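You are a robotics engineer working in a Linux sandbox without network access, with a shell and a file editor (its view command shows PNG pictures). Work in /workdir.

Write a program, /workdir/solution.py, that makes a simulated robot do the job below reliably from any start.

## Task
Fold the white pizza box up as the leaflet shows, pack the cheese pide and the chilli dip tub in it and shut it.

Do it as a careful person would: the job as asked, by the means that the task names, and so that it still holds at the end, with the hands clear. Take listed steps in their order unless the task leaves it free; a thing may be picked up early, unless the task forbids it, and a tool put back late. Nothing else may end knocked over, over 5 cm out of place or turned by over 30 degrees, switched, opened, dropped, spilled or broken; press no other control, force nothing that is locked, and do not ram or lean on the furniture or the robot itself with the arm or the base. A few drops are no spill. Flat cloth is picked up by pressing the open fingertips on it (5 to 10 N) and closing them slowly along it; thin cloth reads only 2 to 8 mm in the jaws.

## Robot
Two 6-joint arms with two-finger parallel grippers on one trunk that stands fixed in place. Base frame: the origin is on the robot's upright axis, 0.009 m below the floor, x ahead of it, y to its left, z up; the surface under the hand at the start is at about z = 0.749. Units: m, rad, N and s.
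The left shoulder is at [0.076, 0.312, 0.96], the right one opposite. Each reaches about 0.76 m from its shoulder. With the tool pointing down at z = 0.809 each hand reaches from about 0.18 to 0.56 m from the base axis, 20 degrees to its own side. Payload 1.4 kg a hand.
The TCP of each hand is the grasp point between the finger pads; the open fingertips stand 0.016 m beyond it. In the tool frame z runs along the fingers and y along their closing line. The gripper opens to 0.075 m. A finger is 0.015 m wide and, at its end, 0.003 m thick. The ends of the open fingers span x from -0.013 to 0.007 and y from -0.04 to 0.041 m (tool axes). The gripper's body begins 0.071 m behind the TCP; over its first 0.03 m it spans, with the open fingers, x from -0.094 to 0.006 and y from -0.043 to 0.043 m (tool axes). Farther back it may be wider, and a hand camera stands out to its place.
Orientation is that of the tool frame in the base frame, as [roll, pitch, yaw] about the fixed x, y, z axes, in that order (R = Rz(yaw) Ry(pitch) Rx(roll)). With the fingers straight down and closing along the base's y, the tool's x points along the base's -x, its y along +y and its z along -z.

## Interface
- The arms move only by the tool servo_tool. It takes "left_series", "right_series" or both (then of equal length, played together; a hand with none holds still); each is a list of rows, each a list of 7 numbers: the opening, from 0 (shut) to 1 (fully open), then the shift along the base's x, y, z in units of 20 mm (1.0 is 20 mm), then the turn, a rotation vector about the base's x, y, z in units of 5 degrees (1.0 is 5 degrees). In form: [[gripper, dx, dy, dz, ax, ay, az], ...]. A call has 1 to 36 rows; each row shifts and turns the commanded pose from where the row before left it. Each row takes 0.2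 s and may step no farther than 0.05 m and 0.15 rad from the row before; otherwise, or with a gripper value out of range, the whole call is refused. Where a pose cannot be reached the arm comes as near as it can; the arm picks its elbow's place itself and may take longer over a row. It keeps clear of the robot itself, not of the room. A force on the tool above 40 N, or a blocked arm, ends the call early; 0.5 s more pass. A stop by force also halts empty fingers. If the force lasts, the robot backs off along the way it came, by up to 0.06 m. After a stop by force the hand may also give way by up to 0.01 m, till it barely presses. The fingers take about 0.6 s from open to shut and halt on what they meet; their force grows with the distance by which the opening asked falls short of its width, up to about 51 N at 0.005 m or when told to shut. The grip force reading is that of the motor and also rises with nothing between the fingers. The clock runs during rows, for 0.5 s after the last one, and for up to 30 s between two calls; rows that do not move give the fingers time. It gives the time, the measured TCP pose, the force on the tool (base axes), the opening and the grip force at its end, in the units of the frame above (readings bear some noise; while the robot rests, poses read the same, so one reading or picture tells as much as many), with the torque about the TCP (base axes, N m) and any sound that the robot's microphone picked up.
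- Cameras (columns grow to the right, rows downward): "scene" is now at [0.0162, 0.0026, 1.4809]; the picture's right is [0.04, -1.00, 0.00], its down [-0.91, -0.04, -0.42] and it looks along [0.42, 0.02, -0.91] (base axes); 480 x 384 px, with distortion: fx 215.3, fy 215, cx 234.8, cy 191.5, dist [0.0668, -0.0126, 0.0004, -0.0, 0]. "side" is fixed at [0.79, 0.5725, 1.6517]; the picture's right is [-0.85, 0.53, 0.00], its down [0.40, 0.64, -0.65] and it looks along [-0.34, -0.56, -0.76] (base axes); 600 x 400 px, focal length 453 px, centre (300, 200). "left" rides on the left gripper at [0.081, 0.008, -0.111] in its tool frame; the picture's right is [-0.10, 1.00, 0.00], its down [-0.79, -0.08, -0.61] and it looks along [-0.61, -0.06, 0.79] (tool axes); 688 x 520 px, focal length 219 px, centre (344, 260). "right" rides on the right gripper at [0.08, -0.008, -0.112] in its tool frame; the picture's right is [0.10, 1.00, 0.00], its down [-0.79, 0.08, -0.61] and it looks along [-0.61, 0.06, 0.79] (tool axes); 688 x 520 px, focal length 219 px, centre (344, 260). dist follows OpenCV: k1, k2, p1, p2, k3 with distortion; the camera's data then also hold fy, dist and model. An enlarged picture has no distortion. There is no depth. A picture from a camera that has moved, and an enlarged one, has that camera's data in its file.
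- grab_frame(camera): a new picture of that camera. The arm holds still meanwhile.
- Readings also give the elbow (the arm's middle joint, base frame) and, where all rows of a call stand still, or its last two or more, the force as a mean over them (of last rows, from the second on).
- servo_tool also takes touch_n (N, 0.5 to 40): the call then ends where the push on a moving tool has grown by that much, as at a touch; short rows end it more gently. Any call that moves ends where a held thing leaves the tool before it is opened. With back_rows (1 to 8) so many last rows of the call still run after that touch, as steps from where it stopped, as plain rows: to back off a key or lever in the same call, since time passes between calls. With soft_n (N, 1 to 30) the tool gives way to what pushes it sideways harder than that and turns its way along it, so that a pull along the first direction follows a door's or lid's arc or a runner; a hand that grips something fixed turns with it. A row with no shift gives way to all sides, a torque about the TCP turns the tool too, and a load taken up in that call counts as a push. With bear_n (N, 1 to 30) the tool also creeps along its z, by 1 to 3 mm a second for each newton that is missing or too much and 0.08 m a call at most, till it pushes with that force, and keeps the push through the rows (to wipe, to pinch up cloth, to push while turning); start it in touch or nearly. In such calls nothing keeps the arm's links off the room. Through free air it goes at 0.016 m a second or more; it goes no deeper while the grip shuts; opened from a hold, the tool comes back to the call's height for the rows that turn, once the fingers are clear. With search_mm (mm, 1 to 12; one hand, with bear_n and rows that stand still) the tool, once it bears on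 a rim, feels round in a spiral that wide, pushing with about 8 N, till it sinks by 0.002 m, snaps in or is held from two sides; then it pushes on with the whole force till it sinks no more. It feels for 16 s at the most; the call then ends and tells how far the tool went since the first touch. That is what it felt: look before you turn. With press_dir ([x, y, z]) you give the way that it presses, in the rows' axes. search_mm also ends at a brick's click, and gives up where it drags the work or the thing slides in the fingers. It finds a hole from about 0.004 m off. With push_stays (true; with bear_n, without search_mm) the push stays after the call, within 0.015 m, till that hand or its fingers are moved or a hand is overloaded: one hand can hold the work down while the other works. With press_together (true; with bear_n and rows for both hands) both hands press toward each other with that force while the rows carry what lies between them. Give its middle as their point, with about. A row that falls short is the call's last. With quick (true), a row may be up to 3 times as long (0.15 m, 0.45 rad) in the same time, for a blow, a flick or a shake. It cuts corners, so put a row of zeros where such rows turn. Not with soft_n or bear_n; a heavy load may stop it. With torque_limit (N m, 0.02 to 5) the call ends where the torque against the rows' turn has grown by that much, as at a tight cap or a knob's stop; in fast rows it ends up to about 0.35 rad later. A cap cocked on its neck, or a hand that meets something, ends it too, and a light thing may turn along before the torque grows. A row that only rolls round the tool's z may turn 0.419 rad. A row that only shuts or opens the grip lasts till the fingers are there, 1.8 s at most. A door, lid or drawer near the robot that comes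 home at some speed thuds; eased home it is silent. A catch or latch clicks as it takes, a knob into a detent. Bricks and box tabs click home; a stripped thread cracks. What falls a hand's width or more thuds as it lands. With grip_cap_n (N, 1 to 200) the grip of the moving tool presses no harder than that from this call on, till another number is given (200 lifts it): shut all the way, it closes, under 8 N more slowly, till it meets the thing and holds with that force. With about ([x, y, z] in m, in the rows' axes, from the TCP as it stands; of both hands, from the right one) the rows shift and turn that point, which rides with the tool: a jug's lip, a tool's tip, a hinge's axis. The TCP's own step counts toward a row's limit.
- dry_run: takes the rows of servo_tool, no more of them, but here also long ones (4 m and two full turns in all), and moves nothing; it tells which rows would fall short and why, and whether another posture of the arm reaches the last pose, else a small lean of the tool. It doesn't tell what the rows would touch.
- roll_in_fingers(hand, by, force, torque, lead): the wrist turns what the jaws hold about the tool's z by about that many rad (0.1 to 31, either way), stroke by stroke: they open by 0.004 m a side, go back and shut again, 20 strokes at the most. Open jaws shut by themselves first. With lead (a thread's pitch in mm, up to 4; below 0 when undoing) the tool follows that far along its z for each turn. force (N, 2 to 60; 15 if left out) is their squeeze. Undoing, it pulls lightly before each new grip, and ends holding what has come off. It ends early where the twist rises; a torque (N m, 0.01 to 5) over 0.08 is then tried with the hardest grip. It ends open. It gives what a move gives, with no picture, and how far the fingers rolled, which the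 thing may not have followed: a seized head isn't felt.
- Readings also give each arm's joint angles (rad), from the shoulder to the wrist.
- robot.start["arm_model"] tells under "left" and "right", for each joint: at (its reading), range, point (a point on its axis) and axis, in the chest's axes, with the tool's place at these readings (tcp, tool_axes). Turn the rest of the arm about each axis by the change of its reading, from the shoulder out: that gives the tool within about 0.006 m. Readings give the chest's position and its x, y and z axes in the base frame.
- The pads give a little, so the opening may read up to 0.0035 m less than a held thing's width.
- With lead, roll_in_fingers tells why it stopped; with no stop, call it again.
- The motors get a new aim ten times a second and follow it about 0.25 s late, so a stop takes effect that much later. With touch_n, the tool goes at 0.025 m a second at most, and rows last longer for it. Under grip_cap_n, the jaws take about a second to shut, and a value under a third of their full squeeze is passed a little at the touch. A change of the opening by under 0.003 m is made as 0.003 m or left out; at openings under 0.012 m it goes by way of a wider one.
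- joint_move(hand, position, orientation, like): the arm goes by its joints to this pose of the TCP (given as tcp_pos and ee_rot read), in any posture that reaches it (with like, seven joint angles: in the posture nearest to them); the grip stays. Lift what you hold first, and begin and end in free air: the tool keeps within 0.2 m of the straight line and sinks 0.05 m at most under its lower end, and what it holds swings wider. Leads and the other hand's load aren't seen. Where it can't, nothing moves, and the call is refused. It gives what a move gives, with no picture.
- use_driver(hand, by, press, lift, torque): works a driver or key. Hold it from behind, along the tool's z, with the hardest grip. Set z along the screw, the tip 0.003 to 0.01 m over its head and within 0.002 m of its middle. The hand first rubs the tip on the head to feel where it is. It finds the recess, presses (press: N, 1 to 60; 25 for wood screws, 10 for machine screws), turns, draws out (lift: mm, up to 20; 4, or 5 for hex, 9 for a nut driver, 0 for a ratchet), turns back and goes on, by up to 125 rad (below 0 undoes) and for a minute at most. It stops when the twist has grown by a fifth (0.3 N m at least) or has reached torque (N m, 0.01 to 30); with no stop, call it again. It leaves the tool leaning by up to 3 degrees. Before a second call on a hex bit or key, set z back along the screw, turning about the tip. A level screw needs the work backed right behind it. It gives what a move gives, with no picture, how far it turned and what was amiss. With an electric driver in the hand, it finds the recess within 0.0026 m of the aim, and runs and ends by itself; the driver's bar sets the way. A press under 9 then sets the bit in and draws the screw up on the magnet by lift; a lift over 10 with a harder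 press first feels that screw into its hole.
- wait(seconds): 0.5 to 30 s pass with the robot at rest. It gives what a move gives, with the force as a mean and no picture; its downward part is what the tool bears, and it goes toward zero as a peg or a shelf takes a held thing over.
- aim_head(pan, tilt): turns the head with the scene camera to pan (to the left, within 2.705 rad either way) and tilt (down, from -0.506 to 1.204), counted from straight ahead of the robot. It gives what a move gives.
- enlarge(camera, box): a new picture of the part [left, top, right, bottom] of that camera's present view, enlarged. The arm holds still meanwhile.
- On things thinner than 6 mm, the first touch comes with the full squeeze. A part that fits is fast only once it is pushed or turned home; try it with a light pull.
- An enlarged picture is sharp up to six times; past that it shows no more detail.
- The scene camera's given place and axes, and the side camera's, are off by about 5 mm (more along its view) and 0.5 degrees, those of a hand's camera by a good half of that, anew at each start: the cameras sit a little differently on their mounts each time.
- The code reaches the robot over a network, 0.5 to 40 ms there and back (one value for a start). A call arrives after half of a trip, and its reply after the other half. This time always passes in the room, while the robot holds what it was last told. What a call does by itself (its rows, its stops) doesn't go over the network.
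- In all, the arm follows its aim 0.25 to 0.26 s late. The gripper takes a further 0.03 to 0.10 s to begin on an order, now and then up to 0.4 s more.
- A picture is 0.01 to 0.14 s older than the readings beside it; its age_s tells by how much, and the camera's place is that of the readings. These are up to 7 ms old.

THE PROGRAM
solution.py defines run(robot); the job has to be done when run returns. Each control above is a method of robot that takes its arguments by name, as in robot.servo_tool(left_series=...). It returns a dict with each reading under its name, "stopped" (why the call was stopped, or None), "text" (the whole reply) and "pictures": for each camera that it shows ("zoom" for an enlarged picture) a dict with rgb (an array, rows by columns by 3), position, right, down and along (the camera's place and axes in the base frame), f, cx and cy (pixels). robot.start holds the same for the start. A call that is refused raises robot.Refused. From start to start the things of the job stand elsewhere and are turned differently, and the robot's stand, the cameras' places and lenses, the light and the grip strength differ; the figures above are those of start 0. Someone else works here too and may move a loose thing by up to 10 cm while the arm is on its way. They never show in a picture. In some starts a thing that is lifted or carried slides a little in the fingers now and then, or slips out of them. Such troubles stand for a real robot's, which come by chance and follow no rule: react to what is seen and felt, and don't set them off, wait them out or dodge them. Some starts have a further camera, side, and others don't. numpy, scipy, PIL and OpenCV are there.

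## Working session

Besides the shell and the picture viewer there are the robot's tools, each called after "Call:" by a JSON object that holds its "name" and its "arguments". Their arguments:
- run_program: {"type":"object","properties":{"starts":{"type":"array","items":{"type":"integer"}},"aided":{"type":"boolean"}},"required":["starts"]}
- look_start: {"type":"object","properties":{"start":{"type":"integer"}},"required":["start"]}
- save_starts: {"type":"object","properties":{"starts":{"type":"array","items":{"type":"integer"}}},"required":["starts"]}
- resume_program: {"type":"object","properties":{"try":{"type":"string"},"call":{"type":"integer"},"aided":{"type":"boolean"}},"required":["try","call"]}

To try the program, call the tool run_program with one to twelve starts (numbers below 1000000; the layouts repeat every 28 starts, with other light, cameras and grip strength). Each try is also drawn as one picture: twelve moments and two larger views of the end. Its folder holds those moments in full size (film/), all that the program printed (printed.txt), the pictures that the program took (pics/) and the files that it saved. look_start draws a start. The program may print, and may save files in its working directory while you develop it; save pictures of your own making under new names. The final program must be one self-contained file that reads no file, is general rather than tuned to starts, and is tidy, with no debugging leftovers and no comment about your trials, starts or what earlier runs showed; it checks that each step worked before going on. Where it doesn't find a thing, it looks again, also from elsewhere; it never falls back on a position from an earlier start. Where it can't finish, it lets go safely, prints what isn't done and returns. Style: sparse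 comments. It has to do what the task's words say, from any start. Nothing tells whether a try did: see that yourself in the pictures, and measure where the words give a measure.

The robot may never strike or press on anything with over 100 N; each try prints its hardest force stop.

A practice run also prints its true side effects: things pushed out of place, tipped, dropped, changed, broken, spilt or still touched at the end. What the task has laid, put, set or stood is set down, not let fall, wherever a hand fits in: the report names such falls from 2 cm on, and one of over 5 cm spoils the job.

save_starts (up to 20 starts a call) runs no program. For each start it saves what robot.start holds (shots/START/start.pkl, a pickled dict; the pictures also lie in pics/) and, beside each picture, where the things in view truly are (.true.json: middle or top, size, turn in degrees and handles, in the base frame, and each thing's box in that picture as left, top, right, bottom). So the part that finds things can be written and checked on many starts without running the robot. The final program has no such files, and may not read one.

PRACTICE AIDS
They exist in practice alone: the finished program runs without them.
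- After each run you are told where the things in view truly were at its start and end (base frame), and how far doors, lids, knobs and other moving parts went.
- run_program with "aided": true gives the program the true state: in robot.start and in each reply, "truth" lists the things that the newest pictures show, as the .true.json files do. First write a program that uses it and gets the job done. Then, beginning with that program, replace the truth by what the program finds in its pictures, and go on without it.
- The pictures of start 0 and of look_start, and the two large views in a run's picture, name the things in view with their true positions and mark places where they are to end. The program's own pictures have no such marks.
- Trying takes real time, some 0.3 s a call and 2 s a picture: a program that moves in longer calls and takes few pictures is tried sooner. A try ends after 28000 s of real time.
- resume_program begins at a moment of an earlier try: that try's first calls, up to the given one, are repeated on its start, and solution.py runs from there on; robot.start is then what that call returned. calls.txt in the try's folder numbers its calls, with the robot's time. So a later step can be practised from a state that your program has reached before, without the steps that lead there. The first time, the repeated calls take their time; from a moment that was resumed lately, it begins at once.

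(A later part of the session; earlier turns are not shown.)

```bash
cd /workdir && sed -n 1,215p src/70_job.py
```

```text
LEANS = sorted(product((0, 12, 24, 36), (0, 12, 24, 36)), key=lambda lean: np.hypot(*lean))
LID_REST = 17


def pressing(hand, origin, point, rotation, force, hover=70):
    x, y = point
    path = Path(hand, origin).to((x, y, hover), rotation, 0)
    return path.to((x, y, 12), part="press").to((x, y, -2), speed=25).to().to((x, y, 3), force=(0, 0, -force))


def let_go(path, hover=70):
    x, y, _ = path.rows[-1].point
    return path.to(force=(0, 0, 0), part="leave").to((x, y, hover))


def on_panel(angles, name, point):
    """Where a point of the flat blank (mm) gets to when the panels are folded so."""
    return apply(Box(np.eye(4), angles).frame_of(name), mm(*point)) / MM


def arc(start, end, step=8):
    return np.linspace(start, end, 1 + int(np.ceil(abs(end - start) / step)))


def rest_after(angle):
    """The angle that a crease springs back to."""
    return 0.6 * angle - 3


def in_plane(slant):
    """A hand that lies in the flat blank's plane, camera toward the base: from the lid's end (0) or its right (90)."""
    return turn(-EZ * rad(slant)) @ np.array([[1, 0, 0], [0, 0, -1], [0, 1, 0.0]])


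def roll_under(path, y, flattest):
    """Lift the side's edge by friction, and walk the finger's pad under it from one corner to the other."""
    path.to((173, y, 65), attitude(0, 7, 0, 8), OPEN, edge=-7)
    path.to((172, y, 12), part="down").to((171, y, -7), speed=40)
    path.to((168, y, -3), part="under", speed=20).to((164, y, -1), force=(-3.5, 0, -1.5), speed=5)
    path.to((164, y, 16), force=(-3.5, 0, 0), speed=30)
    for out, back, yaw in ((7, 30, 8), (15, 30, -8), (35, 25, -8), (flattest - 5, 15, -8)):
        path.to(rotation=attitude(0, out, back, yaw), speed=30)
    path.to((154, y, 7), attitude(0, flattest), force=(-1, 0, 0), speed=30)


def roll_point(x, front, bend):
    """Where the finger bears on the inner wall when that is bent so far from the front wall."""
    rim = min(0.85 * bend, 90)
    edge = on_panel({"front": front, "rim": rim, "inner": bend - rim}, "inner", (x, -165, 0))
    overlap = np.interp(bend, (55, 90, 110, 125, 155), (12, 3, 3, 8, 3))
    return edge + turn(-EX * rad(max(front + bend, 110))) @ (0, overlap, -1) - 1.5 * EY


def tip_up(path, now, x, out, back):
    """Stand the front wall up by the end of the inner wall. Tells the bend at which the rolling goes on."""
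    path.to(roll_point(x, now, 0) + (0, -10, 35), attitude(90, out, back), 0, edge=4)
    path.to(roll_point(x, now, 0) + (0, 0.2 * back - 8, -4), part="down")
    for front in arc(now, 90, 7):
        path.to(roll_point(x, front, max(front - 70, 0) / 2), attitude(90, out, np.interp(front, (45, 80), (back, 0))),
                force=2 * turn(EX * rad(85 - front))[:, 1], part="tip")
    return 20


def tip_up_again(path, now, x, out, back):
    """The same for a roll that has sprung back: the open fingers straddle it, and the outer one pushes."""
    R = attitude(90, out, 16 + back / 3)
    span = R[:, 1] * np.sign(R[1, 1])
    points = [on_panel({"front": front}, "front", (x, -116, 0)) - 12 * EZ for front in arc(now, 90, 7)]
    start = points[0] + OPEN * span - 9 * EY
    path.to(start + 50 * EZ, R, OPEN, edge=4).to(start, part="down")
    for point in points:
        path.to(point + OPEN * span, force=(0, 2, 0), part="tip", speed=40)
    for gap in (60, 40, 40):
        path.to(point + gap * span + 3 * EZ, gap=gap, speed=20)
    return 120


class Job(Bench):
    def crowding(self, poses, room):
        rim = apply(poses[..., None, :, :], EDGE_POINT[EDGE_CUT][::5])
        return (np.maximum(room - self.plan.at(self.space, rim).min(-1), 0) / 0.01) ** 2

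    def work_place(self):
        """A pose for the blank, lid away from the robot, that both hands reach and that is clear of other things."""
        x, y, yaw = np.array(list(product(np.arange(0.33, 0.48, 0.01), np.arange(-0.2, 0.1, 0.01), range(-16, 17, 4)))).T
        poses = level(np.c_[x, y, 0 * x + self.table], rad(yaw - 90))
        front = apply(poses[:, None], mm((-135, -120, 0), (135, -120, 0)))
        beside = apply(poses[:, None], mm((-185, -10, 0), (185, -10, 0)))
        cost = ((x - 0.38) / 0.04) ** 2 + (y / 0.05) ** 2 + (yaw / 10) ** 2 + self.crowding(poses, 0.022)
        cost += (np.maximum(0.38 - x - 0.22 * abs(rad(yaw)), 0) / 0.008) ** 2
        cost += (np.maximum(self.plan.at(self.overhang, front).max(-1) + 0.005, 0) / 0.01) ** 2
        cost += (np.maximum(0.05 - self.plan.at(self.space, beside).min(-1), 0) / 0.01) ** 2
        return poses[cost.argmin()]

    def slide_way(self, goal):
        """Poses that take the blank to the goal, clear of other things and on the table."""
        start, end = (apply(pose, BLANK_MIDDLE) for pose in (self.box.pose, goal))
        detours = np.array(list(product(np.arange(-0.12, 0.121, 0.015), np.arange(-0.21, 0.121, 0.015), [0])))
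        bends = (norm(detours[:, None] - detours, axis=-1) / 0.03) ** 2
        straight = norm(detours, axis=1).argmin()
        short = wrap(bearing(goal[:3, 0]) - self.box.yaw)
        ways = []
        for angle in [short] + [short - np.sign(short) * 2 * np.pi] * int(abs(short) > rad(140)):
            t = np.linspace(0, 1, max(6, int(abs(angle) / rad(10)) + 2))
            poses = level((start + np.outer(t, end - start))[:, None] + detours, 0.0)
            poses = poses @ level(np.zeros(3), self.box.yaw + t * angle)[:, None] @ level(-BLANK_MIDDLE, 0.0)
            costs = self.crowding(poses, 0.035)
            costs += (np.maximum(self.plan.at(self.overhang, apply(poses, BLANK_MIDDLE)) + 0.21, 0) / 0.02) ** 2
            total, steps = np.where(np.arange(len(detours)) == straight, 0, np.inf), []
            for cost in costs[1:]:
                steps.append((total + bends).argmin(1))
                total = (total + bends).min(1) + cost + 1
            nodes = [straight]
            for step in steps[::-1]:
                nodes.insert(0, step[nodes[0]])
            ways.append((total[straight], poses[np.arange(len(t)), nodes]))
        return min(ways, key=lambda way: way[0])[1]

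    def drag_paths(self, hand, way):
        spots = mm(*[(s * x, y, 0) for s in (1, -1) for x, y in
                     ((143, -45), (143, 0), (143, 45), (95, -140), (95, 170), (95, 220), (70, 262), (0, 262), (0, -140))])
        tracks = apply(way[:, None], spots)
        middles = apply(way, BLANK_MIDDLE)[:, None]
        merit = (hand.side * (middles - tracks)[..., 1]).min(0)
        merit -= np.maximum(norm((tracks - hand.shoulder)[..., :2], axis=-1).max(0) - 0.45, 0)
        merit -= self.plan.at(self.overhang, tracks).max(0) > -0.03
        origin = level(self.table * EZ, rad(-90))
        for i in np.argsort(-merit)[:3]:
            track = apply(inverse(origin), tracks[:, i]) / MM * [hand.side, 1, 0]
            for (out, back), spin in product(LEANS, (45, 90, 0)):
                path = pressing(hand, origin, track[0, :2], attitude(spin, out, back), 7, hover=45)
                for before, point in zip(track, track[1:]):
                    pull = unit(point - before) * min(2.8, norm(track[-1] - track[0]) / 4)
                    path.to(point + 3 * EZ, force=pull - 7 * EZ, part="drag", speed=60)
                yield let_go(path, 45)

    def place_blank(self):
        self.survey()
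        goal = self.work_place()
        for _ in range(10):
            way = self.slide_way(goal)
            self.clear_tub(way)
            miss = difference(goal, self.box.pose)
            log("  goal", goal[:2, 3], deg(bearing(goal[:3, 0])), "miss", (miss[:2] * 1000).round(), deg(miss[5]).round())  #dev
            if norm(miss[:3]) < 0.011 and abs(miss[5]) < rad(5):
                return
            way = way[:8]
            right = self.room().best(self.drag_paths(self.right, way))
            left = self.room(right).best(self.drag_paths(self.left, way))
            self.travel(self.room(), left, right)
            if self.sight(self.right):
                for part in ("press", "drag", "leave"):
                    self.play(left[part], right[part])
                self.box = Box(way[-1])
            self.look()
            self.survey()
        raise Failed("the blank does not slide into place")

    def carry_paths(self, hand, thing, goals, rise):
        """Take a thing across its width, bring it in from the side, and set it down at one of the goals."""
        pose = self.places[thing]
        if thing is PIDE:
            slants = (0, 6, -6) if rise > 20 else (0, 8, -8, 14, -14, 20, -20)
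            turns, depth, leans = (0, 180), 3, product(slants, (0, 14, -14, 26, -26, 36, 45))
        else:
            turns, depth, leans = range(0, 360, 30), 11, product([0], (0, 12, 24, 36, -14))
        starts = [pose @ level(np.zeros(3), rad(angle)) for angle in turns]
        starts.sort(key=lambda start: start[:3, 0] @ (pose[:3, 3] - hand.shoulder))
        for (back, out), goal, start in product(leans, goals, starts[:7]):
            def at(place, height, drawn=0):
                R = place[:3, :3] @ attitude(90, out, back)
                return place[:3, 3] / MM + (depth + height) * EZ + drawn * R[:, 2] / R[2, 2], R

            offset = difference(start, goal)
            beside = nudged(goal, np.r_[0, np.clip(offset[1], -0.24, 0.24), 0, 0, 0, offset[5] / 2])
            path = Path(hand, np.eye(4), side=1).to(*at(start, 0, 62), OPEN)
            path.to(*at(start, abs(back) / 2), part="down", speed=50).to(*at(start, 0), 25, part="grip")
            path.to(*at(start, 12), part="lift", speed=30).to(*at(start, 12, rise - 12), part="carry", speed=60)
            path.to(*at(beside, rise), speed=100).to(*at(goal, rise), speed=100)
            path.to(*at(goal, 10), part="lower", speed=60).to(*at(goal, -3), speed=20)
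            yield path.to(gap=2 * thing.size[1] / MM + 13, part="leave").to().to().to(*at(goal, 12, 12)).to(*at(goal, 60, 12))

    def carry(self, thing, goals, rise):
        for _ in range(4):
            hands = sorted(self.hands, key=lambda hand: norm(hand.shoulder - self.places[thing][:3, 3]))
            path = self.room(without=[thing.name]).best(
                (path for hand in hands for path in self.carry_paths(hand, thing, goals, rise)), touching=0.034, enough=0.003)
            hand, expected = path.hand, self.places[thing]
            self.travel(self.room(), path)
            seen = self.spot(thing, self.hand_view(hand), expected[:3, 3])
            if seen is None:
                raise Failed("the %s is not where it was seen" % thing.name)
            spin = wrap(2 * difference(seen, expected)[5]) / 2 * (thing is PIDE)
            self.places[thing] = level(seen[:3, 3], bearing(expected[:3, 0]) + spin)
            found(self, thing)  #dev
            if norm((seen - expected)[:3, 3]) < 0.012 and abs(spin) < 0.12:
                break
        picking = Path(hand, self.places[thing] @ inverse(expected), side=1, rows=path.rows)
        self.play(picking["down"])
        self.play(picking["grip"], grip_cap_n=thing.grip)
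        self.call("wait", seconds=1.5)
        try:
            for move in (picking["lift"], path["carry"], path["lower"]):
                self.play(move)
                if hand.gap < 0.035:
                    raise Failed("the %s is not in the fingers" % thing.name)
            if rise > 20 and hand.tip()[2] > MM * path["lower"].rows[-1].point[2] + 0.012:
                raise Failed("the %s does not go down" % thing.name)
        except (Failed, self.robot.Refused):
            if hand.gap > 0.035:
                rows = path["lift"].rows + path["carry"].rows + path["lower"].rows
                here = np.argmin([norm(MM * row.point - hand.tip()) for row in rows])
                self.play(picking.pick(rows[here::-1] + path["grip"].rows).to(gap=OPEN).to().to())
            raise
        self.play(path["leave"])
```

```bash
cd /workdir && F=fine tools/seg 083_37 'CP.*right side' 'AGAIN' 'zzzz' 170 | head -70; tools/seg 083_37 'CP.*lay the' 'CP.*right side'; ls runs/083_start37 runs/083_start37/pics | head -60
```

```text
== CP 140 fold the right side t 234 real 259
 plan left 10 #0
 plan right 7 #408
 plan right 12 #0
 sight left 387 387 1.4
 l.under (152 -11 8) e(-2 -1 1) F(0 0 1) box+[ 2 -8 4 2 2]
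 r.press (58 -30 5) e(-2 0 2) F(0 0 -25) LS=11 box+[ 0 0 -4 0 -2]
 0 l.fold (153 -18 11) e(-1 -8 3) F(0 1 2) LS=15
 1 l.fold (150 -9 16) e(-3 1 3) F(0 0 0) LS=0
 2 l.fold (152 -11 17) e(1 -1 -1) F(-1 0 -1) LS=0
 3 l.fold (148 -11 21) e(-1 -1 0) F(-1 0 -1) LS=0
 4 l.fold (146 -11 24) e(0 -1 -1) F(0 0 0) LS=0
 5 l.fold (141 -10 28) e(-2 0 0) F(0 0 0) LS=0
 6 l.fold (138 -8 33) e(-1 2 3) F(-1 0 -1) LS=0
 7 l.fold (135 -9 34) e(0 1 2) F(0 0 -1) LS=0
 8 l.fold (130 -9 35) e(-1 1 2) F(0 0 -1) LS=0
 9 l.fold (126 -9 36) e(0 1 1) F(0 0 -1) LS=0
 10 l.fold (122 -9 37) e(0 1 2) F(0 0 -1) LS=0
 11 l.fold (116 -8 37) e(-2 2 2) F(0 0 -2) LS=0
 12 l.fold (113 -8 36) e(-1 2 2) F(0 0 -2) LS=0
 13 l.fold (108 -9 35) e(-1 1 3) F(0 0 -2) LS=0
 14 l.fold (103 -7 33) e(-2 3 2) F(0 0 -2) LS=0
 15 l.fold (101 -10 30) e(0 0 2) F(0 0 -1) LS=0
 16 l.fold (75 -4 20) e(-22 6 -5) F(-1 0 -1) LS=0
 17 l.fold (71 -5 14) e(-23 5 -8) F(-1 0 -2) LS=0
 l.fold (71 -5 14) e(-23 5 -8) F(-1 0 -2) LS=0
 look 173 466/494 [381. -9.] -85 [ 3. -6.] RS=88/87
AGAIN fold the left side
== CP 100 lay the box ready t 162 real 164
 plan right 10 #0
 plan left 7 #408
 plan left 14 #0
 sight right 392 392 2.2
 r.under (153 -14 7) e(-1 -4 0) F(-1 1 1) LS=3 box+[0 0 6 0 3]
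 l.press (59 -28 5) e(-1 2 2) F(0 0 -25) RS=14 box+[ 0 0 -6 0 -3]
 r.fold (92 -19 24) e(-3 -9 2) F(-10 1 -12) RS=145 RF=-24 RB=-24
 r.ease (134 -11 31) e(1 -1 -2) F(0 0 1) RS=87 RF=-13 RB=-13
 look 140 456/465 [380. -0.] -86 [ 4. -6.] RS=88/87
== CP 140 fold the right side t 234 real 259
runs/083_start37:
calls.txt
cp100_162.pkl
cp140_234.pkl
cp4_4.pkl
cp66_102.pkl
film
film.png
fine.txt
log.txt
look140.pkl
look173.pkl
look207.pkl
look241.pkl
look276.pkl
look76.pkl
look78.pkl
look88.pkl
look98.pkl
pics
printed.txt
solution.py

runs/083_start37/pics:
000_left.json
000_left.png
000_right.json
000_right.png
000_scene.json
000_scene.png
000_side.json
000_side.png
003_scene.json
003_scene.png
004_zoom.json
004_zoom.png
008_left.json
008_left.png
011_left.json
011_left.png
015_left.json
015_left.png
019_left.json
019_left.png
022_left.json
022_left.png
026_left.json
026_left.png
030_left.json
030_left.png
034_left.json
034_left.png
037_left.json
037_left.png
041_left.json
041_left.png
047_right.json
047_right.png
050_right.json
050_right.png
```

```bash
cd /workdir && sed -n 215,330p src/70_job.py; cat src/50_motion.py
```

```text
        self.play(path["leave"])
        self.places[thing] = min(goals, key=lambda goal: norm(goal[:3, 3] - hand.tip()))

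    def clear_tub(self, way):
        """Set the tub aside if it stands where the blank or the hands have to go."""
        swept = cKDTree(apply(way[:, None], GRID[covers(GRID)]).reshape(-1, 3)[:, :2])
        beside = apply(way[-1], mm((190, -10, 0), (160, -120, 0), (170, 150, 0)))[:, :2]
        tub = self.places[TUB][:3, 3]

        def space(points):
            return np.minimum(swept.query(points[..., :2])[0], cKDTree(beside).query(points[..., :2])[0] - 0.025)

        if space(tub) > 0.055:
            return
        spots = np.array(list(product(np.arange(0.27, 0.52, 0.015), np.arange(-0.56, -0.15, 0.015), [self.table])))
        cost = norm(spots - tub, axis=1) + 10 * np.maximum(0.1 - space(spots), 0)
        cost += 20 * np.maximum(self.plan.at(self.overhang, spots) + 0.06, 0)
        cost += 5 * np.maximum(0.035 - self.plan.at(self.space, spots), 0)
        self.carry(TUB, [level(spots[cost.argmin()], rad(yaw)) for yaw in (180, 150, 210)], 16)
        self.park(self.room())

    def draw_pide_in(self):
        """Turn a pide that lies far off and crosswise toward the hand, without lifting it clear."""
        for _ in range(2):
            pose = self.places[PIDE]
            way = min((pose[:3, 3] - hand.shoulder for hand in self.hands), key=norm) * [1, 1, 0]
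            across = wrap(2 * (bearing(pose[:3, 0]) - bearing(way))) / 2
            if norm(way) < 0.65 - 0.09 * abs(across):
                return
            self.carry(PIDE, [level(pose[:3, 3] - 0.02 * unit(way), bearing(way) + across / 3 + a) for a in (0, np.pi)], 12)
            self.locate(PIDE)

    def pack(self, thing):
        self.look()
        self.locate(thing)
        if thing is PIDE:
            self.draw_pide_in()
            spots = [(-8, y, yaw) for y in (-12, -4) for yaw in (173, -7)]
        else:
            taken = apply(inverse(self.box.pose) @ self.places[PIDE], mm(*[(x, 0, 0) for x in range(-70, 71, 10)]))
            spots = sorted(((70, 24), (70, 30), (-70, 26), (70, -24), (-70, -24)),
                           key=lambda spot: -min(norm(taken - mm(*spot, 0), axis=1).min(), 0.042))
            spots = [(*spots[0], yaw) for yaw in (-90, 90, -70, -110, -50)]
        self.carry(thing, [self.box.pose @ level(mm(x, y, 3), rad(yaw)) for x, y, yaw in spots], 80)
        rim = apply(inverse(self.look().pose) @ self.locate(thing), heading(np.arange(0, 6.2, 0.3)) * (*thing.size, 0))
        if (abs(rim[:, :2] - mm(0, 7)) > mm(116, 61)).any():
            raise Failed("the %s does not lie inside the box" % thing.name)

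    def holding(self, hand, spots, force, room, leans=LEANS[:9]):
        return room.best(let_go(pressing(hand, self.box.pose, spot, attitude(spin, out, back), force))
                         for spot in spots for (out, back), spin in product(leans, (0, 30, -30, 60, 90, -60)))

    def approach(self, *paths):
        """Bring the hands over their work, and make sure that the box is still there."""
        self.travel(self.room(), *paths)
        if not any(self.sight(path.hand) for path in paths):
            raise Failed("the box is not where it was seen")

    def hand_over(self, leaving, holding, *beside):
        self.play(leaving["leave"])
        self.travel(self.room(*beside), holding)
        self.play(holding["press"])

    def side_paths(self, hand, angle):
        """Get a finger under a flat side, or behind one that stands, and fold it to an angle."""
        now = self.box[sided(hand.side, "side")]
        for flattest, y, back in product((55, 48, 42), (-10, -35, 15, 35, 52), (0, 12, 24)):
            path = Path(hand, self.box.pose, finger=1)

            def push(angles, part):
                for a in angles:
                    point = on_panel({"right side": a}, "right side", (155, y, 0))
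                    force = np.interp(a, (15, 130, 150), (2, 4, 16)) * (part == "fold") * turn(-EY * rad(a))[:, 2]
                    path.to(point, attitude(0, np.clip(66 - 0.75 * a, 0, flattest), back), force=force, edge=0, part=part)

            if now > 25:
                path.to((175, y, 70), attitude(0, np.clip(80 - 0.75 * now, 0, flattest), back), OPEN)
                path.to((175, y, 15), part="down")
                push([now - 12], "down")
            else:
                roll_under(path, y, flattest)
            push(arc(max(now - 4, 15), angle), "fold")
            push(arc(angle, rest_after(angle) - 12, 12), "ease")
            yield path.to((140, y, 70), part="leave")

    def stopping(self, hand, y, room):
        """Keep the blank from sliding toward this hand, but leave it free to tip."""
        angle = self.box[sided(hand.side, "side")]
        if angle < 25:
            return self.holding(hand, [(145, y)], 18, room)

        def path(lean, back):
            way = Path(hand, self.box.pose).to((165, y, 70), attitude(0, lean + 90 - angle, back), 0)
            way.to((134, y, 3), part="press").to((127, y, 2), speed=20).to((127, y, 0), force=(0, 0, -9))
            return way.to(force=(0, 0, 0), part="leave").to((140, y, 10)).to((165, y, 70))

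        return room.best((path(*leans) for leans in product((24, 16, 32), (0, 12, 24))), touching=0.06)

    def fold_side(self, hand, angle):
        name, helper = sided(hand.side, "side"), self.other(hand)
        work = self.room(without=[name]).best(self.side_paths(hand, angle))
        room = self.room(work)
        hold = self.holding(helper, [(x, y) for x in (10, 35, 60) for y in (0, -30, 30)], 24, room)
        if self.box[name] > 25:
            self.approach(work, hold)
            self.play(work["down"], hold["press"])
        else:
            stop = self.stopping(helper, work.rows[0].point[1], room)
            self.approach(work, stop)
            self.play(work["down"], stop["press"])
            self.play(work["under"])
            self.hand_over(stop, hold)
        self.follow(work["fold"], 23)
        self.call("wait", seconds=10)
        self.ease_off(work, hold)

OPEN = 75
FINGERTIP = 0.016
STIFFNESS = np.array([80, 80, 80, 10, 10, 10.0])
FLEX = 0.001 * np.array([1, 1, 1.5, 9, 13, 13])
Row = namedtuple("Row", "part point rotation gap force edge")


def attitude(spin=0, out=0, back=0, yaw=0):
    """The right hand's rotation: fingers down, camera to the front; spun, leant to the front and outward, yawed."""
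    down = np.array([[0, -1, 0], [-1, 0, 0], [0, 0, -1.0]])
    return turn(EZ * rad(yaw)) @ turn(EY * rad(out)) @ turn(EX * rad(back)) @ turn(EZ * rad(spin)) @ down


class Path:
    """The way of a fingertip (finger 1 or -1) or of the middle between both (0), in mm from an origin.

    It is written for the box's right side and mirrored for its left."""

    def __init__(self, hand, origin, finger=0, side=None, rows=()):
        self.hand, self.origin, self.finger, self.side = hand, origin, finger, side or hand.side
        self.rows, self.axes = list(rows), origin[:3, :3] * [self.side, 1, 1]

    def to(self, point=None, rotation=None, gap=None, force=None, edge=None, part=None, speed=80):
        goal = Row(part, point, rotation, gap, force, edge)
        last = self.rows[-1] if self.rows else Row("start", point, rotation, gap, (0, 0, 0), edge or 0)
        goal = Row(*(a if b is None else b for a, b in zip(last, goal)))
        spin = rotvec(goal.rotation @ last.rotation.T)
        way = max(norm(np.subtract(goal.point, last.point)), 100 * norm(spin), abs(goal.gap - last.gap) / 2)
        count = int(np.ceil(max(way / (0.2 * speed), norm(np.subtract(goal.force, last.force)) / 5, 1)))
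        for t in np.arange(1, count + 1) / count:
            point, gap, force, edge = (np.multiply(last[i], 1 - t) + np.multiply(goal[i], t) for i in (1, 3, 4, 5))
            self.rows.append(Row(goal.part, point, turn(t * spin) @ last.rotation, gap, force, edge))
        return self

    def pick(self, rows):
        return Path(self.hand, self.origin, self.finger, self.side, rows)

    def __getitem__(self, part):
        return self.pick([row for row in self.rows if row.part == part])

    def solve(self):
        """For each row: joint angles, their offsets that give the force, the opening, and the margin of reach."""
        _, points, rotations, gaps, forces, edges = map(np.array, zip(*self.rows))
        points = self.origin[:3, 3] + MM * points @ self.axes.T
        rotations = self.axes @ rotations * [1, self.side, 1]
        tips = np.c_[MM * edges, -self.side * self.finger * MM * gaps / 2, np.full(len(gaps), FINGERTIP)]
        q, margin = self.hand.joints_for(frame(rotations, points) @ frame(np.eye(3), -tips))
        tool, pivots, joint_axes = self.hand.chain(q)
        push = dot(np.cross(joint_axes, apply(tool, tips)[:, None] - pivots), (forces @ self.axes.T)[:, None])
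        push *= 1 / STIFFNESS + FLEX
        return q, push, MM * gaps, np.minimum(margin, self.hand.solve(self.hand.chain(q + push)[0])[1])


class Hand(Arm):
    """An arm with its present readings and orders."""

    def __init__(self, start, name):
        super().__init__(start, name)
        self.read(start)
        self.aim, self.opening, self.trim = self.q, self.gap, np.zeros(6)
        self.astray, self.gains = False, (1, 1, 1)
        self.mount = inverse(self.chain(self.q)[0]) @ View(start["pictures"][name]).given
        self.home = self.solve(frame(attitude(-90 - 50 * self.side), self.shoulder + mm(150, -210 * self.side, 20)))[0]

    def read(self, reply):
        rotation = Rotation.from_euler("xyz", reply[self.name + "_ee_rot"]).as_matrix()
        self.q = self.solve(frame(rotation, reply[self.name + "_tcp_pos"]))[0]
        self.gap, self.squeeze = reply[self.name + "_finger_gap"], reply[self.name + "_finger_force"]

    def bent(self):
        return self.q - FLEX * STIFFNESS * (self.aim - self.q)

    def pose(self):
        return self.true_pose(self.bent())

    def tip(self):
        return apply(self.pose(), FINGERTIP * EZ)

    def force(self):
        """The push of the fingertips, from how far each joint trails its aim."""
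        tool, pivots, axes = self.chain(self.q)
        friction = np.array([0.7, 1.2, 1.2, 0.12, 0.1, 0.06])
        levers = np.cross(axes, apply(tool, FINGERTIP * EZ) - pivots) / friction[:, None]
        return np.linalg.lstsq(levers, STIFFNESS * (self.aim - self.q) / friction, rcond=None)[0]

    def rows_to(self, aims, gaps):
        poses = self.chain(np.r_[[self.aim], aims])[0]
        steps = difference(poses[1:], poses[:-1]) / np.repeat([0.02, rad(5)], 3)
        return np.c_[np.clip(gaps / (MM * OPEN), 0, 1), steps]


def off_trunk(hand, q, gaps):
    """How far the arm keeps from the plate that it stands on, both truly and as its motors read it."""
    centres, radii, _ = hand.balls(q, gaps)
    as_read = apply((hand.chain(q)[0] @ inverse(hand.true_pose(q)))[:, None], centres)
    beyond = np.maximum(np.r_[centres + mm(12, 0, 0), as_read] - hand.shoulder - mm(90, 0, -75), 0)
    return np.hypot(beyond[..., 0], beyond[..., 2]) - radii - 0.016


class Room:
    """What the arms have to keep clear of."""

    def __init__(self, table, points, arms=()):
        self.table, self.tree = table, cKDTree(points)
        self.arms = [(cKDTree(c[:, r == size].reshape(-1, 3)), size) for c, r, _ in arms for size in np.unique(r)]

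    def slack(self, hand, q, gaps, touching=0.0):
        """The least room to spare on the way through these postures; so much of the fingers' ends may touch things."""
        states = np.c_[q, gaps]
        way = np.r_[0, np.cumsum(norm(np.diff(states, axis=0) * [0.45, 0.35, 0.3, 0.2, 0.15, 0.1, 0.5], axis=1) + 1e-6)]
        states = between(states, way, np.r_[way[::-2], np.arange(0, way[-1], 0.015)])
        q, gaps = states[:, :6], states[:, 6]
        centres, radii, heights = hand.balls(q, gaps)
        body = heights > touching
        near = np.minimum(self.tree.query(centres[:, body], distance_upper_bound=0.07)[0], centres[:, body, 2] - self.table)
        slacks = [near - radii[body] - 0.002, off_trunk(hand, q, gaps)]
        slacks += [tree.query(centres, distance_upper_bound=0.1)[0] - radii - size - 0.024 for tree, size in self.arms]
        return min(s.min() for s in slacks)

    def best(self, paths, touching=0.02, enough=0.006, part=None):
        """The first of these paths that leaves enough room (in one part, if named), or else the roomiest."""
        best, most = None, -0.003
        paths = numbered(paths)  #dev
        for path in paths:
            q, push, gaps, margin = (path[part] if part else path).solve()
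            slack = 0.1 * (margin.min() - 0.06)
            if slack > most:
                slack = min(slack, off_trunk(path.hand, q + push, gaps).min(), self.slack(path.hand, q, gaps, touching))
            if slack > most:
                best, most = path, slack
            if slack >= enough:
                break
        if best is None:
            why(self, touching)  #dev
            raise Failed("no way for the hand within reach")
        log("    plan", best.hand.name, round(most * 1000), "#%d" % best.number)  #dev
        return best


def sweep(path):
    q, push, gaps, _ = path.pick(path.rows[::-2]).solve()
    return path.hand.balls(np.r_[q, q + push], np.r_[gaps, gaps])


def padded(rows, count):
    return rows[np.minimum(np.arange(count), len(rows) - 1)]


class Rig:
    """Moves both arms."""

    def __init__(self, robot):
        self.robot = robot
        self.left, self.right = self.hands = [Hand(robot.start, name) for name in ("left", "right")]
        self.clicks = 0

    def other(self, hand):
        return self.left if hand is self.right else self.right

    def call(self, tool, **arguments):
        reply = getattr(self.robot, tool)(**arguments)
        for hand in self.hands:
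            hand.read(reply)
        self.clicks += "".join(re.findall(r"heard:.*", reply["text"])).count("click")
        return reply

    def send(self, orders, **options):
        """Play joint aims and openings, given for each hand that moves."""
        count = max(len(aims) for aims, _ in orders.values())
        orders = {hand: np.c_[np.r_[[hand.aim], padded(aims, count)], np.r_[hand.opening, padded(gaps, count)]]
                  for hand, (aims, gaps) in orders.items()}
        rows = np.array([hand.rows_to(o[1:, :6], o[1:, 6]) for hand, o in orders.items()])
        splits = 1 + np.maximum(norm(rows[..., 1:4], axis=-1) / 2.3, norm(rows[..., 4:], axis=-1) / 1.6).max(0) // 1
        times = np.concatenate([i + np.arange(1, n + 1) / n for i, n in enumerate(splits)])
        for chunk in np.array_split(times, -(-len(times) // 36)):
            parts = {hand: between(o, range(count + 1), chunk) for hand, o in orders.items()}
            series = {hand.name + "_series": hand.rows_to(p[:, :6], p[:, 6]).tolist() for hand, p in parts.items()}
            reply = self.call("servo_tool", **series, **options)
            for hand, part in parts.items():
                hand.aim, hand.opening = part[-1, :6], part[-1, 6]
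            if reply["stopped"] or "out of reach" in reply["text"]:
                rest = {hand: (np.array([hand.aim]), np.array([hand.opening])) for hand in self.hands}
                for hand in self.hands if reply["stopped"] else parts:
                    hand.aim = hand.q
                slip = re.search(r"row (\d+).*held thing left", reply["stopped"] or "")
                if not slip:
                    for hand in parts:
                        hand.trim, hand.astray = np.zeros(6), True
                    raise Failed("the arm stopped short: %s" % (reply["stopped"] or "out of reach"))
                first = int(np.ceil(chunk[min(int(slip[1]), len(chunk)) - 1]))
                return self.send({**rest, **{hand: (o[first:, :6], o[first:, 6]) for hand, o in orders.items()}})

    def play(self, *paths, leeway=0.022, **options):
        """Play paths together, and check that the hands get there; they may trail where they fold or drag."""
        orders, goals = {}, {}
        for path in paths:
            hand, (q, push, gaps, _) = path.hand, path.solve()
            orders[hand] = (q + push + np.outer(0.5 ** np.arange(1, len(q) + 1), hand.trim), gaps)
            goals[path], hand.trim = apply(hand.true_pose(q[-1]), FINGERTIP * EZ), np.zeros(6)
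        self.send(orders, **options)
        trace(self, paths)  #dev
        for path, goal in goals.items():
            if norm(path.hand.tip() - goal) > (0.05 if path.rows[-1].part in ("fold", "drag") else leeway):
                raise Failed("the %s hand is held up" % path.hand.name)

    def clamp(self, hand, thickness):
        """Pinch card with the whole force; fingers that halt short of its thickness open a little and shut again."""
        for attempt in range(4):
            for gap in [hand.gap + 0.004, 0] if attempt else [0]:
                self.send({hand: (np.array([hand.aim]), np.array([gap]))}, grip_cap_n=200)
            log("     clamp", hand.squeeze, hand.gap, state(self))  #dev
            if hand.squeeze > 20 and hand.gap < thickness:
                break
        if hand.gap < 0.0008:
            raise Failed("the card is not in the %s hand" % hand.name)

    def follow(self, path, most):
        """Play row by row, pushing harder (up to so many newtons) while the hand lags. Tells if it got to the end."""
        hand, (q, push, gaps, _) = path.hand, path.solve()
        i = stalls = extra = 0
        while i < len(q) and stalls < 8:
            force = path.axes @ path.rows[i].force
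            extra = np.clip(extra, -norm(force), most - norm(force))
            hand.trim = push[i] * extra / norm(force)
            self.send({hand: (np.clip([q[i] + push[i] + hand.trim], *(hand.limits + [0.02, -0.02]).T), gaps[[i]])})
            trace(self, [path], i)  #dev
            lag = (apply(hand.true_pose(q[i]), FINGERTIP * EZ) - hand.tip()) @ unit(force) / MM
            extra += np.clip((0.35 + 0.15 * stalls) * lag, -3, 3)
            i, stalls = (i + 1, 0) if lag < (1.5 if i < len(q) - 1 else 0.8) else (i, stalls + 1)
        trace(self, [path])  #dev
        return i >= len(q) - 1

    def route(self, hand, goal, gap, room):
        """Joint aims from where the hand is to a posture, over the things in the room."""
        def raised(q, rise, retreat):
            T = hand.chain(q)[0]
            inward = unit((hand.shoulder - T[:3, 3]) * [1, 1, 0])
            for back in np.arange(retreat, 0.2, 0.02):
                via, margin = hand.solve(nudged(T, np.r_[rise * EZ + back * inward, 0, 0, 0]))
                if rise and margin > 0.04:
                    return via
            return q

        best, most = None, -np.inf
        for rise, retreat in product((0, 0.04, 0.08, 0.13, 0.2), (0, 0.06)):
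            ends = [q if norm(q - hand.home) < 0.1 else raised(q, rise, retreat) for q in (hand.aim, goal)]
            corners = [hand.aim, *ends, goal]
            legs = [np.linspace(a, b, 1 + int(np.ceil(abs((b - a) * [12, 12, 12, 9, 9, 7.5]).max())))[1:]
                    for a, b in zip(corners, corners[1:])]
            aims = np.vstack(legs + [goal])
            slack = room.slack(hand, aims, np.full(len(aims), max(gap, hand.opening)))
            if slack > most + 0.002:
                best, most = aims, slack
            if slack > 0.012:
                break
        return best

    def travel(self, room, *paths, **options):
        """Bring each hand to where its path starts."""
        orders = {}
        for path in paths:
            q, _, gaps, _ = path["start"].solve()
            aims = self.route(path.hand, q[0], gaps[0], room)
            orders[path.hand] = (aims, np.linspace(path.hand.opening, gaps[0], len(aims) + 1)[1:])
        self.send(orders, **options)

    def park(self, room, *hands):
        away = [hand for hand in hands or self.hands if norm(hand.aim - hand.home) > 0.01]
        if away:
            self.send({hand: (self.route(hand, hand.home, 0, room), np.array([hand.opening])) for hand in away})
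        for hand in away:
            if hand.astray:
                T = hand.chain(hand.home)[0]
                self.call("joint_move", hand=hand.name, position=T[:3, 3].tolist(),
                          orientation=Rotation.from_matrix(T[:3, :3]).as_euler("xyz").tolist())
                hand.astray = False
```

```bash
cd /workdir && for d in runs/083_start* runs/078_start*; do echo -n "$(basename $d): "; sed -n '/CP.*right side/,/CP.*left side/p' $d/fine.txt | grep -E 'l.under|r.press|^ *[12] l.fold' | head -5 | sed 's/  */ /g;s/?//g' | tr '\n' '|' | cut -c1-330; echo; done
```

```text
083_start33:  l.down (172 -7 1) e(1 3 8) F(-1 0 -4) r.press (129 -10 2) e(2 0 2) F(-1 0 -10) | l.under (152 -11 9) e(-2 -1 2) F(0 0 0) LS=1 box+[ 3 -5 6 1 3]| r.press (57 -28 6) e(-3 2 3) F(1 0 -25) LS=13 box+[ 0 0 -6 0 -3]| 1 l.fold (153 -17 12) e(0 -7 -1) F(-2 1 3) LS=21| 2 l.fold (151 -17 17) e(0 -7 0) F(-3 1 2) LS=28|

083_start34:  l.down (172 -8 1) e(1 2 8) F(-1 0 -5) r.press (129 -9 2) e(2 1 2) F(-1 0 -11) | l.under (152 -11 8) e(-2 -1 1) F(1 0 1) box+[ 2 -6 5 1 2]| r.press (57 -26 6) e(-3 4 3) F(0 0 -26) LS=11 box+[ 0 -1 -5 0 -2]| 1 l.fold (154 -19 7) e(1 -9 -6) F(0 1 4) LS=13| 1 l.fold (153 -18 9) e(0 -8 -4) F(0 0 5) LS=16|

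083_start35:  l.down (173 -9 0) e(2 1 7) F(-1 0 -4) r.press (130 -7 2) e(3 3 2) F(-2 0 -12) | l.under (153 -12 10) e(-1 -2 3) F(-1 0 0) LS=1 box+[ 3 -4 7 1 3]| r.press (56 3 7) e(-4 3 4) F(0 0 -25) LS=10 box+[ 0 0 -7 0 -3]| 1 l.fold (153 -19 14) e(0 -9 1) F(-3 1 3) LS=22| 2 l.fold (152 -19 17) e(1 -9 0) F(-3 1 3) LS=28|

083_start36:  l.down (172 -9 2) e(1 1 9) F(-1 0 -5) r.press (130 -8 2) e(3 2 2) F(-2 0 -12) | l.under (153 -12 7) e(-1 -2 0) F(-1 0 0) LS=1 box+[ 2 -7 4 1 2]| r.press (56 -29 5) e(-4 1 2) F(0 0 -25) LS=11 box+[ 0 1 -4 0 -2]| 1 l.fold (151 -19 15) e(-2 -9 2) F(-3 1 3) LS=25| 2 l.fold (150 -19 16) e(-1 -9 -1) F(-3 1 3) LS=27|

083_start37:  l.down (172 -6 1) e(1 4 8) F(-2 0 -5) r.press (131 -10 2) e(4 0 2) F(-2 0 -11) | l.under (152 -11 8) e(-2 -1 1) F(0 0 1) box+[ 2 -8 4 2 2]| r.press (58 -30 5) e(-2 0 2) F(0 0 -25) LS=11 box+[ 0 0 -4 0 -2]| 1 l.fold (150 -9 16) e(-3 1 3) F(0 0 0) LS=0| 2 l.fold (152 -11 17) e(1 -1 -1) F(-1 0 -1) LS=0|

083_start38:  l.down (172 -7 1) e(1 3 8) F(-1 0 -4) r.press (129 -10 2) e(2 0 2) F(-1 0 -10) | l.under (151 -11 7) e(-3 -1 0) F(1 -1 1) box+[ 3 -5 5 0 2]| r.press (57 1 6) e(-3 1 3) F(1 0 -25) LS=10 box+[ 0 -1 -5 0 -2]| 1 l.fold (150 -18 16) e(-3 -8 3) F(-2 1 3) LS=27| 2 l.fold (150 -18 17) e(-1 -8 0) F(-2 1 3) LS=30|

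083_start39:  l.down (172 -7 1) e(1 3 8) F(-1 0 -4) r.press (130 -7 3) e(3 3 3) F(-1 0 -11) | l.under (153 -10 9) e(-1 0 2) F(-1 0 0) box+[ 3 -5 6 0 3]| r.press (59 -28 6) e(-1 2 3) F(0 0 -27) LS=14 box+[ 0 0 -6 0 -3]| 1 l.fold (152 -18 18) e(0 -8 5) F(-5 1 2) LS=28| 2 l.fold (153 -18 17) e(2 -8 0) F(-4 1 1) LS=29|

083_start41:  l.down (173 -8 1) e(2 2 8) F(-1 0 -4) r.press (130 -11 2) e(3 -1 2) F(-1 0 -11) | l.under (152 -11 8) e(-2 -1 1) F(-1 0 0) box+[ 2 -5 6 0 2]| r.press (57 -31 8) e(-3 -1 5) F(0 0 -26) LS=14 box+[ 0 0 -6 0 -2]| 1 l.fold (152 -18 12) e(-1 -8 -1) F(-2 2 2) LS=22| 2 l.fold (151 -18 15) e(0 -8 -3) F(-2 1 3) LS=27|

083_start47:  l.down (172 -8 1) e(1 2 8) F(-1 0 -4) r.press (131 -9 1) e(4 1 1) F(-2 0 -11) | l.under (153 -12 8) e(-1 -2 1) F(0 0 0) box+[ 3 -6 5 1 2]| r.press (58 3 6) e(-2 3 3) F(0 0 -26) LS=12 box+[ 0 -1 -5 0 -2]| 1 l.fold (156 -17 8) e(3 -7 -5) F(-1 1 2) | 1 l.fold (156 -18 10) e(3 -8 -3) F(-3 1 3) LS=14|

083_start48:  l.down (172 -8 1) e(1 2 8) F(-1 0 -4) r.press (132 -9 1) e(5 1 1) F(-1 0 -11) | l.under (152 -12 6) e(-2 -2 -1) F(1 0 1) box+[ 2 -8 4 2 2]| r.press (59 -28 5) e(-1 2 2) F(0 0 -25) LS=11 box+[ 0 0 -4 0 -2]| 1 l.fold (154 -19 7) e(1 -9 -6) F(0 1 3) | 1 l.fold (154 -19 9) e(1 -9 -4) F(-2 1 4) LS=15|

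083_start50:  l.down (172 -8 1) e(1 2 8) F(-1 0 -4) r.press (128 -9 2) e(1 1 2) F(-1 0 -11) | l.under (151 -12 9) e(-3 -2 2) F(0 0 1) box+[ 2 -4 6 1 3]| r.press (55 -31 6) e(-5 -1 3) F(1 0 -25) LS=15 box+[ 0 0 -6 0 -3]| 1 l.fold (152 -19 11) e(-1 -9 -2) F(-2 2 2) LS=20| 2 l.fold (152 -19 15) e(1 -9 -3) F(-2 1 3) LS=26|

083_start54:  l.down (172 -7 0) e(1 3 7) F(-1 0 -4) r.press (127 -10 2) e(0 0 2) F(0 0 -10) | l.under (151 -13 7) e(-3 -3 0) F(1 0 1) box+[ 2 -4 5 0 3]| r.press (54 -28 6) e(-6 2 3) F(1 0 -24) LS=14 box+[ 0 -1 -5 0 -3]| 1 l.fold (152 -19 14) e(-1 -9 1) F(-3 1 3) LS=25| 2 l.fold (151 -20 16) e(0 -10 -2) F(-3 1 3) LS=29|

078_start11:  l.down (171 -9 1) e(0 1 8) F(-1 0 -3) r.press (131 -8 2) e(4 2 2) F(-1 0 -11) | l.under (153 -11 9) e(-1 -1 2) F(0 0 1) box+[ 3 -7 6 1 3]| r.press (59 -30 6) e(-1 0 3) F(0 0 -27) LS=9 box+[ 0 0 -6 0 -3]| 1 l.fold (153 -20 15) e(0 -10 2) F(-4 1 3) LS=23| 2 l.fold (153 -20 17) e(1 -10 0) F(-4 1 2) LS=26|

078_start12:  l.down (171 -7 1) e(0 3 8) F(-1 0 -4) r.press (129 -8 1) e(2 2 1) F(-2 0 -12) | l.under (150 -10 9) e(-4 0 2) F(0 -1 0) box+[ 3 -5 5 0 3]| r.press (57 2 5) e(-3 2 2) F(0 0 -25) LS=13 box+[ 0 0 -5 0 -3]| 1 l.fold (152 -18 8) e(-1 -8 -5) F(0 1 4) | 1 l.fold (152 -18 10) e(-1 -8 -3) F(-1 1 4) LS=18|

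078_start14:  l.down (173 -7 1) e(2 3 8) F(-1 0 -4) r.press (129 -10 1) e(2 0 1) F(-1 0 -10) | l.under (152 -11 9) e(-2 -1 2) F(-1 1 0) LS=1 box+[ 3 -5 6 0 3]| r.press (57 -29 4) e(-3 1 1) F(1 0 -23) LS=13 box+[ 0 -1 -6 0 -3]| 1 l.fold (153 -17 12) e(0 -7 -1) F(-2 1 2) LS=21| 2 l.fold (153 -18 14) e(2 -8 -3) F(-3 1 2) LS=25|

078_start16:  l.down (171 -7 0) e(0 3 7) F(-1 0 -4) r.press (129 -10 3) e(2 0 3) F(-1 0 -11) | l.under (152 -11 9) e(-2 -1 2) F(0 -1 0) LS=1 box+[ 3 -3 7 1 3]| r.press (56 -30 7) e(-4 0 4) F(0 0 -26) LS=16 box+[ 1 0 -7 -1 -3]| 1 l.fold (151 -16 17) e(-2 -6 4) F(-3 1 3) LS=30| 2 l.fold (151 -16 18) e(0 -6 1) F(-2 1 3) LS=32|

078_start21:  l.down (171 -8 1) e(0 2 8) F(-1 0 -4) r.press (127 -8 2) e(0 2 2) F(-1 0 -10) | l.under (151 -12 8) e(-3 -2 1) F(1 0 1) LS=1 box+[ 2 -4 7 0 3]| r.press (55 -27 7) e(-5 3 4) F(1 0 -25) LS=11 box+[ 0 0 -7 0 -3]| 1 l.fold (153 -19 12) e(0 -9 -1) F(-3 1 3) LS=21| 2 l.fold (150 -19 17) e(-1 -9 0) F(-4 1 3) LS=30|

078_start26:  l.down (171 -8 0) e(0 2 7) F(-1 0 -4) r.press (128 -10 2) e(1 0 2) F(-1 0 -10) | l.under (151 -13 7) e(-3 -3 0) F(1 0 1) box+[ 2 -5 5 1 3]| r.press (57 -29 5) e(-3 1 2) F(1 0 -25) LS=14 box+[ 1 -1 -5 0 -3]| 1 l.fold (149 -21 15) e(-4 -11 2) F(-1 1 4) LS=27| 2 l.fold (149 -21 16) e(-2 -11 -1) F(-1 1 4) LS=28|

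078_start27:  l.down (171 -6 1) e(0 4 8) F(-1 0 -4) r.press (131 -9 2) e(4 1 2) F(-2 0 -12) | l.under (152 -9 7) e(-2 1 0) F(1 0 1) box+[ 2 -7 5 1 2]| r.press (57 -28 5) e(-3 2 2) F(1 0 -25) LS=12 box+[ 0 -1 -5 0 -2]| 1 l.fold (152 -17 10) e(-1 -7 -3) F(-1 1 4) LS=18| 1 l.fold (152 -17 12) e(-1 -7 -1) F(-2 1 4) LS=19|

078_start28:  l.down (171 55 1) e(0 3 8) F(-1 0 -3) r.press (129 53 3) e(2 1 3) F(-1 0 -11) | l.under (150 50 8) e(-4 -2 1) F(1 0 1) RB=-10 LS=1 box+[ 1 -5 6 0 3]| r.press (2 1 4) e(-8 1 1) F(3 -2 -21) LS=15 box+[ 2 1 -6 1 -3]| 1 l.fold (150 44 12) e(-3 -8 -1) F(-1 1 3) LS=24| 2 l.fold (149 45 16) e(-2 -7 -2) F(-2 1 3) LS=30|

078_start29:  l.down (173 -6 0) e(2 4 7) F(-1 0 -5) r.press (128 -10 2) e(1 0 2) F(-1 0 -10) | l.under (152 -11 6) e(-2 -1 -1) F(1 0 1) LS=1 box+[ 2 -4 6 0 3]| r.press (59 -27 6) e(-1 3 3) F(0 0 -26) LS=15 box+[ 1 0 -6 0 -3]| 1 l.fold (149 -17 15) e(-4 -7 2) F(-3 1 3) LS=29| 2 l.fold (149 -18 16) e(-2 -8 -1) F(-3 1 3) LS=32|

078_start3:  l.down (171 17 1) e(0 2 8) F(-1 0 -4) r.press (128 17 2) e(1 2 2) F(-1 0 -10) | l.under (150 13 8) e(-4 -2 1) F(2 0 1) LS=1 box+[ 2 -4 6 0 3]| r.press (57 2 6) e(-3 2 3) F(0 0 -25) LS=15 box+[ 0 0 -6 0 -3]| 1 l.fold (151 6 12) e(-2 -9 -1) F(-1 1 4) LS=24| 2 l.fold (150 5 16) e(-2 -10 -1) F(-2 1 3) LS=31|

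078_start30:  l.down (172 -7 0) e(1 3 7) F(-1 0 -4) r.press (127 -10 3) e(0 0 3) F(-1 0 -11) | l.under (151 -11 9) e(-3 -1 2) F(0 0 1) box+[4 0 7 0 3]| r.press (55 -30 6) e(-5 0 3) F(1 0 -25) LS=16 box+[ 0 -1 -7 0 -3]| 1 l.fold (152 -17 13) e(-1 -7 0) F(-2 0 3) LS=27| 2 l.fold (150 -16 18) e(-1 -6 1) F(-3 1 3) LS=35|

078_start4:  l.down (173 -9 0) e(2 1 7) F(-1 0 -4) r.press (130 -9 1) e(3 1 1) F(-2 0 -11) | l.under (154 -12 9) e(0 -2 2) F(-2 0 0) box+[ 3 -6 5 1 2]| r.press (56 31 5) e(-4 1 2) F(1 0 -24) LS=12 box+[-1 0 -5 0 -2]| 1 l.fold (154 -19 11) e(1 -9 -2) F(-3 1 3) LS=19| 1 l.fold (154 -19 13) e(1 -9 0) F(-3 1 3) LS=21|
```

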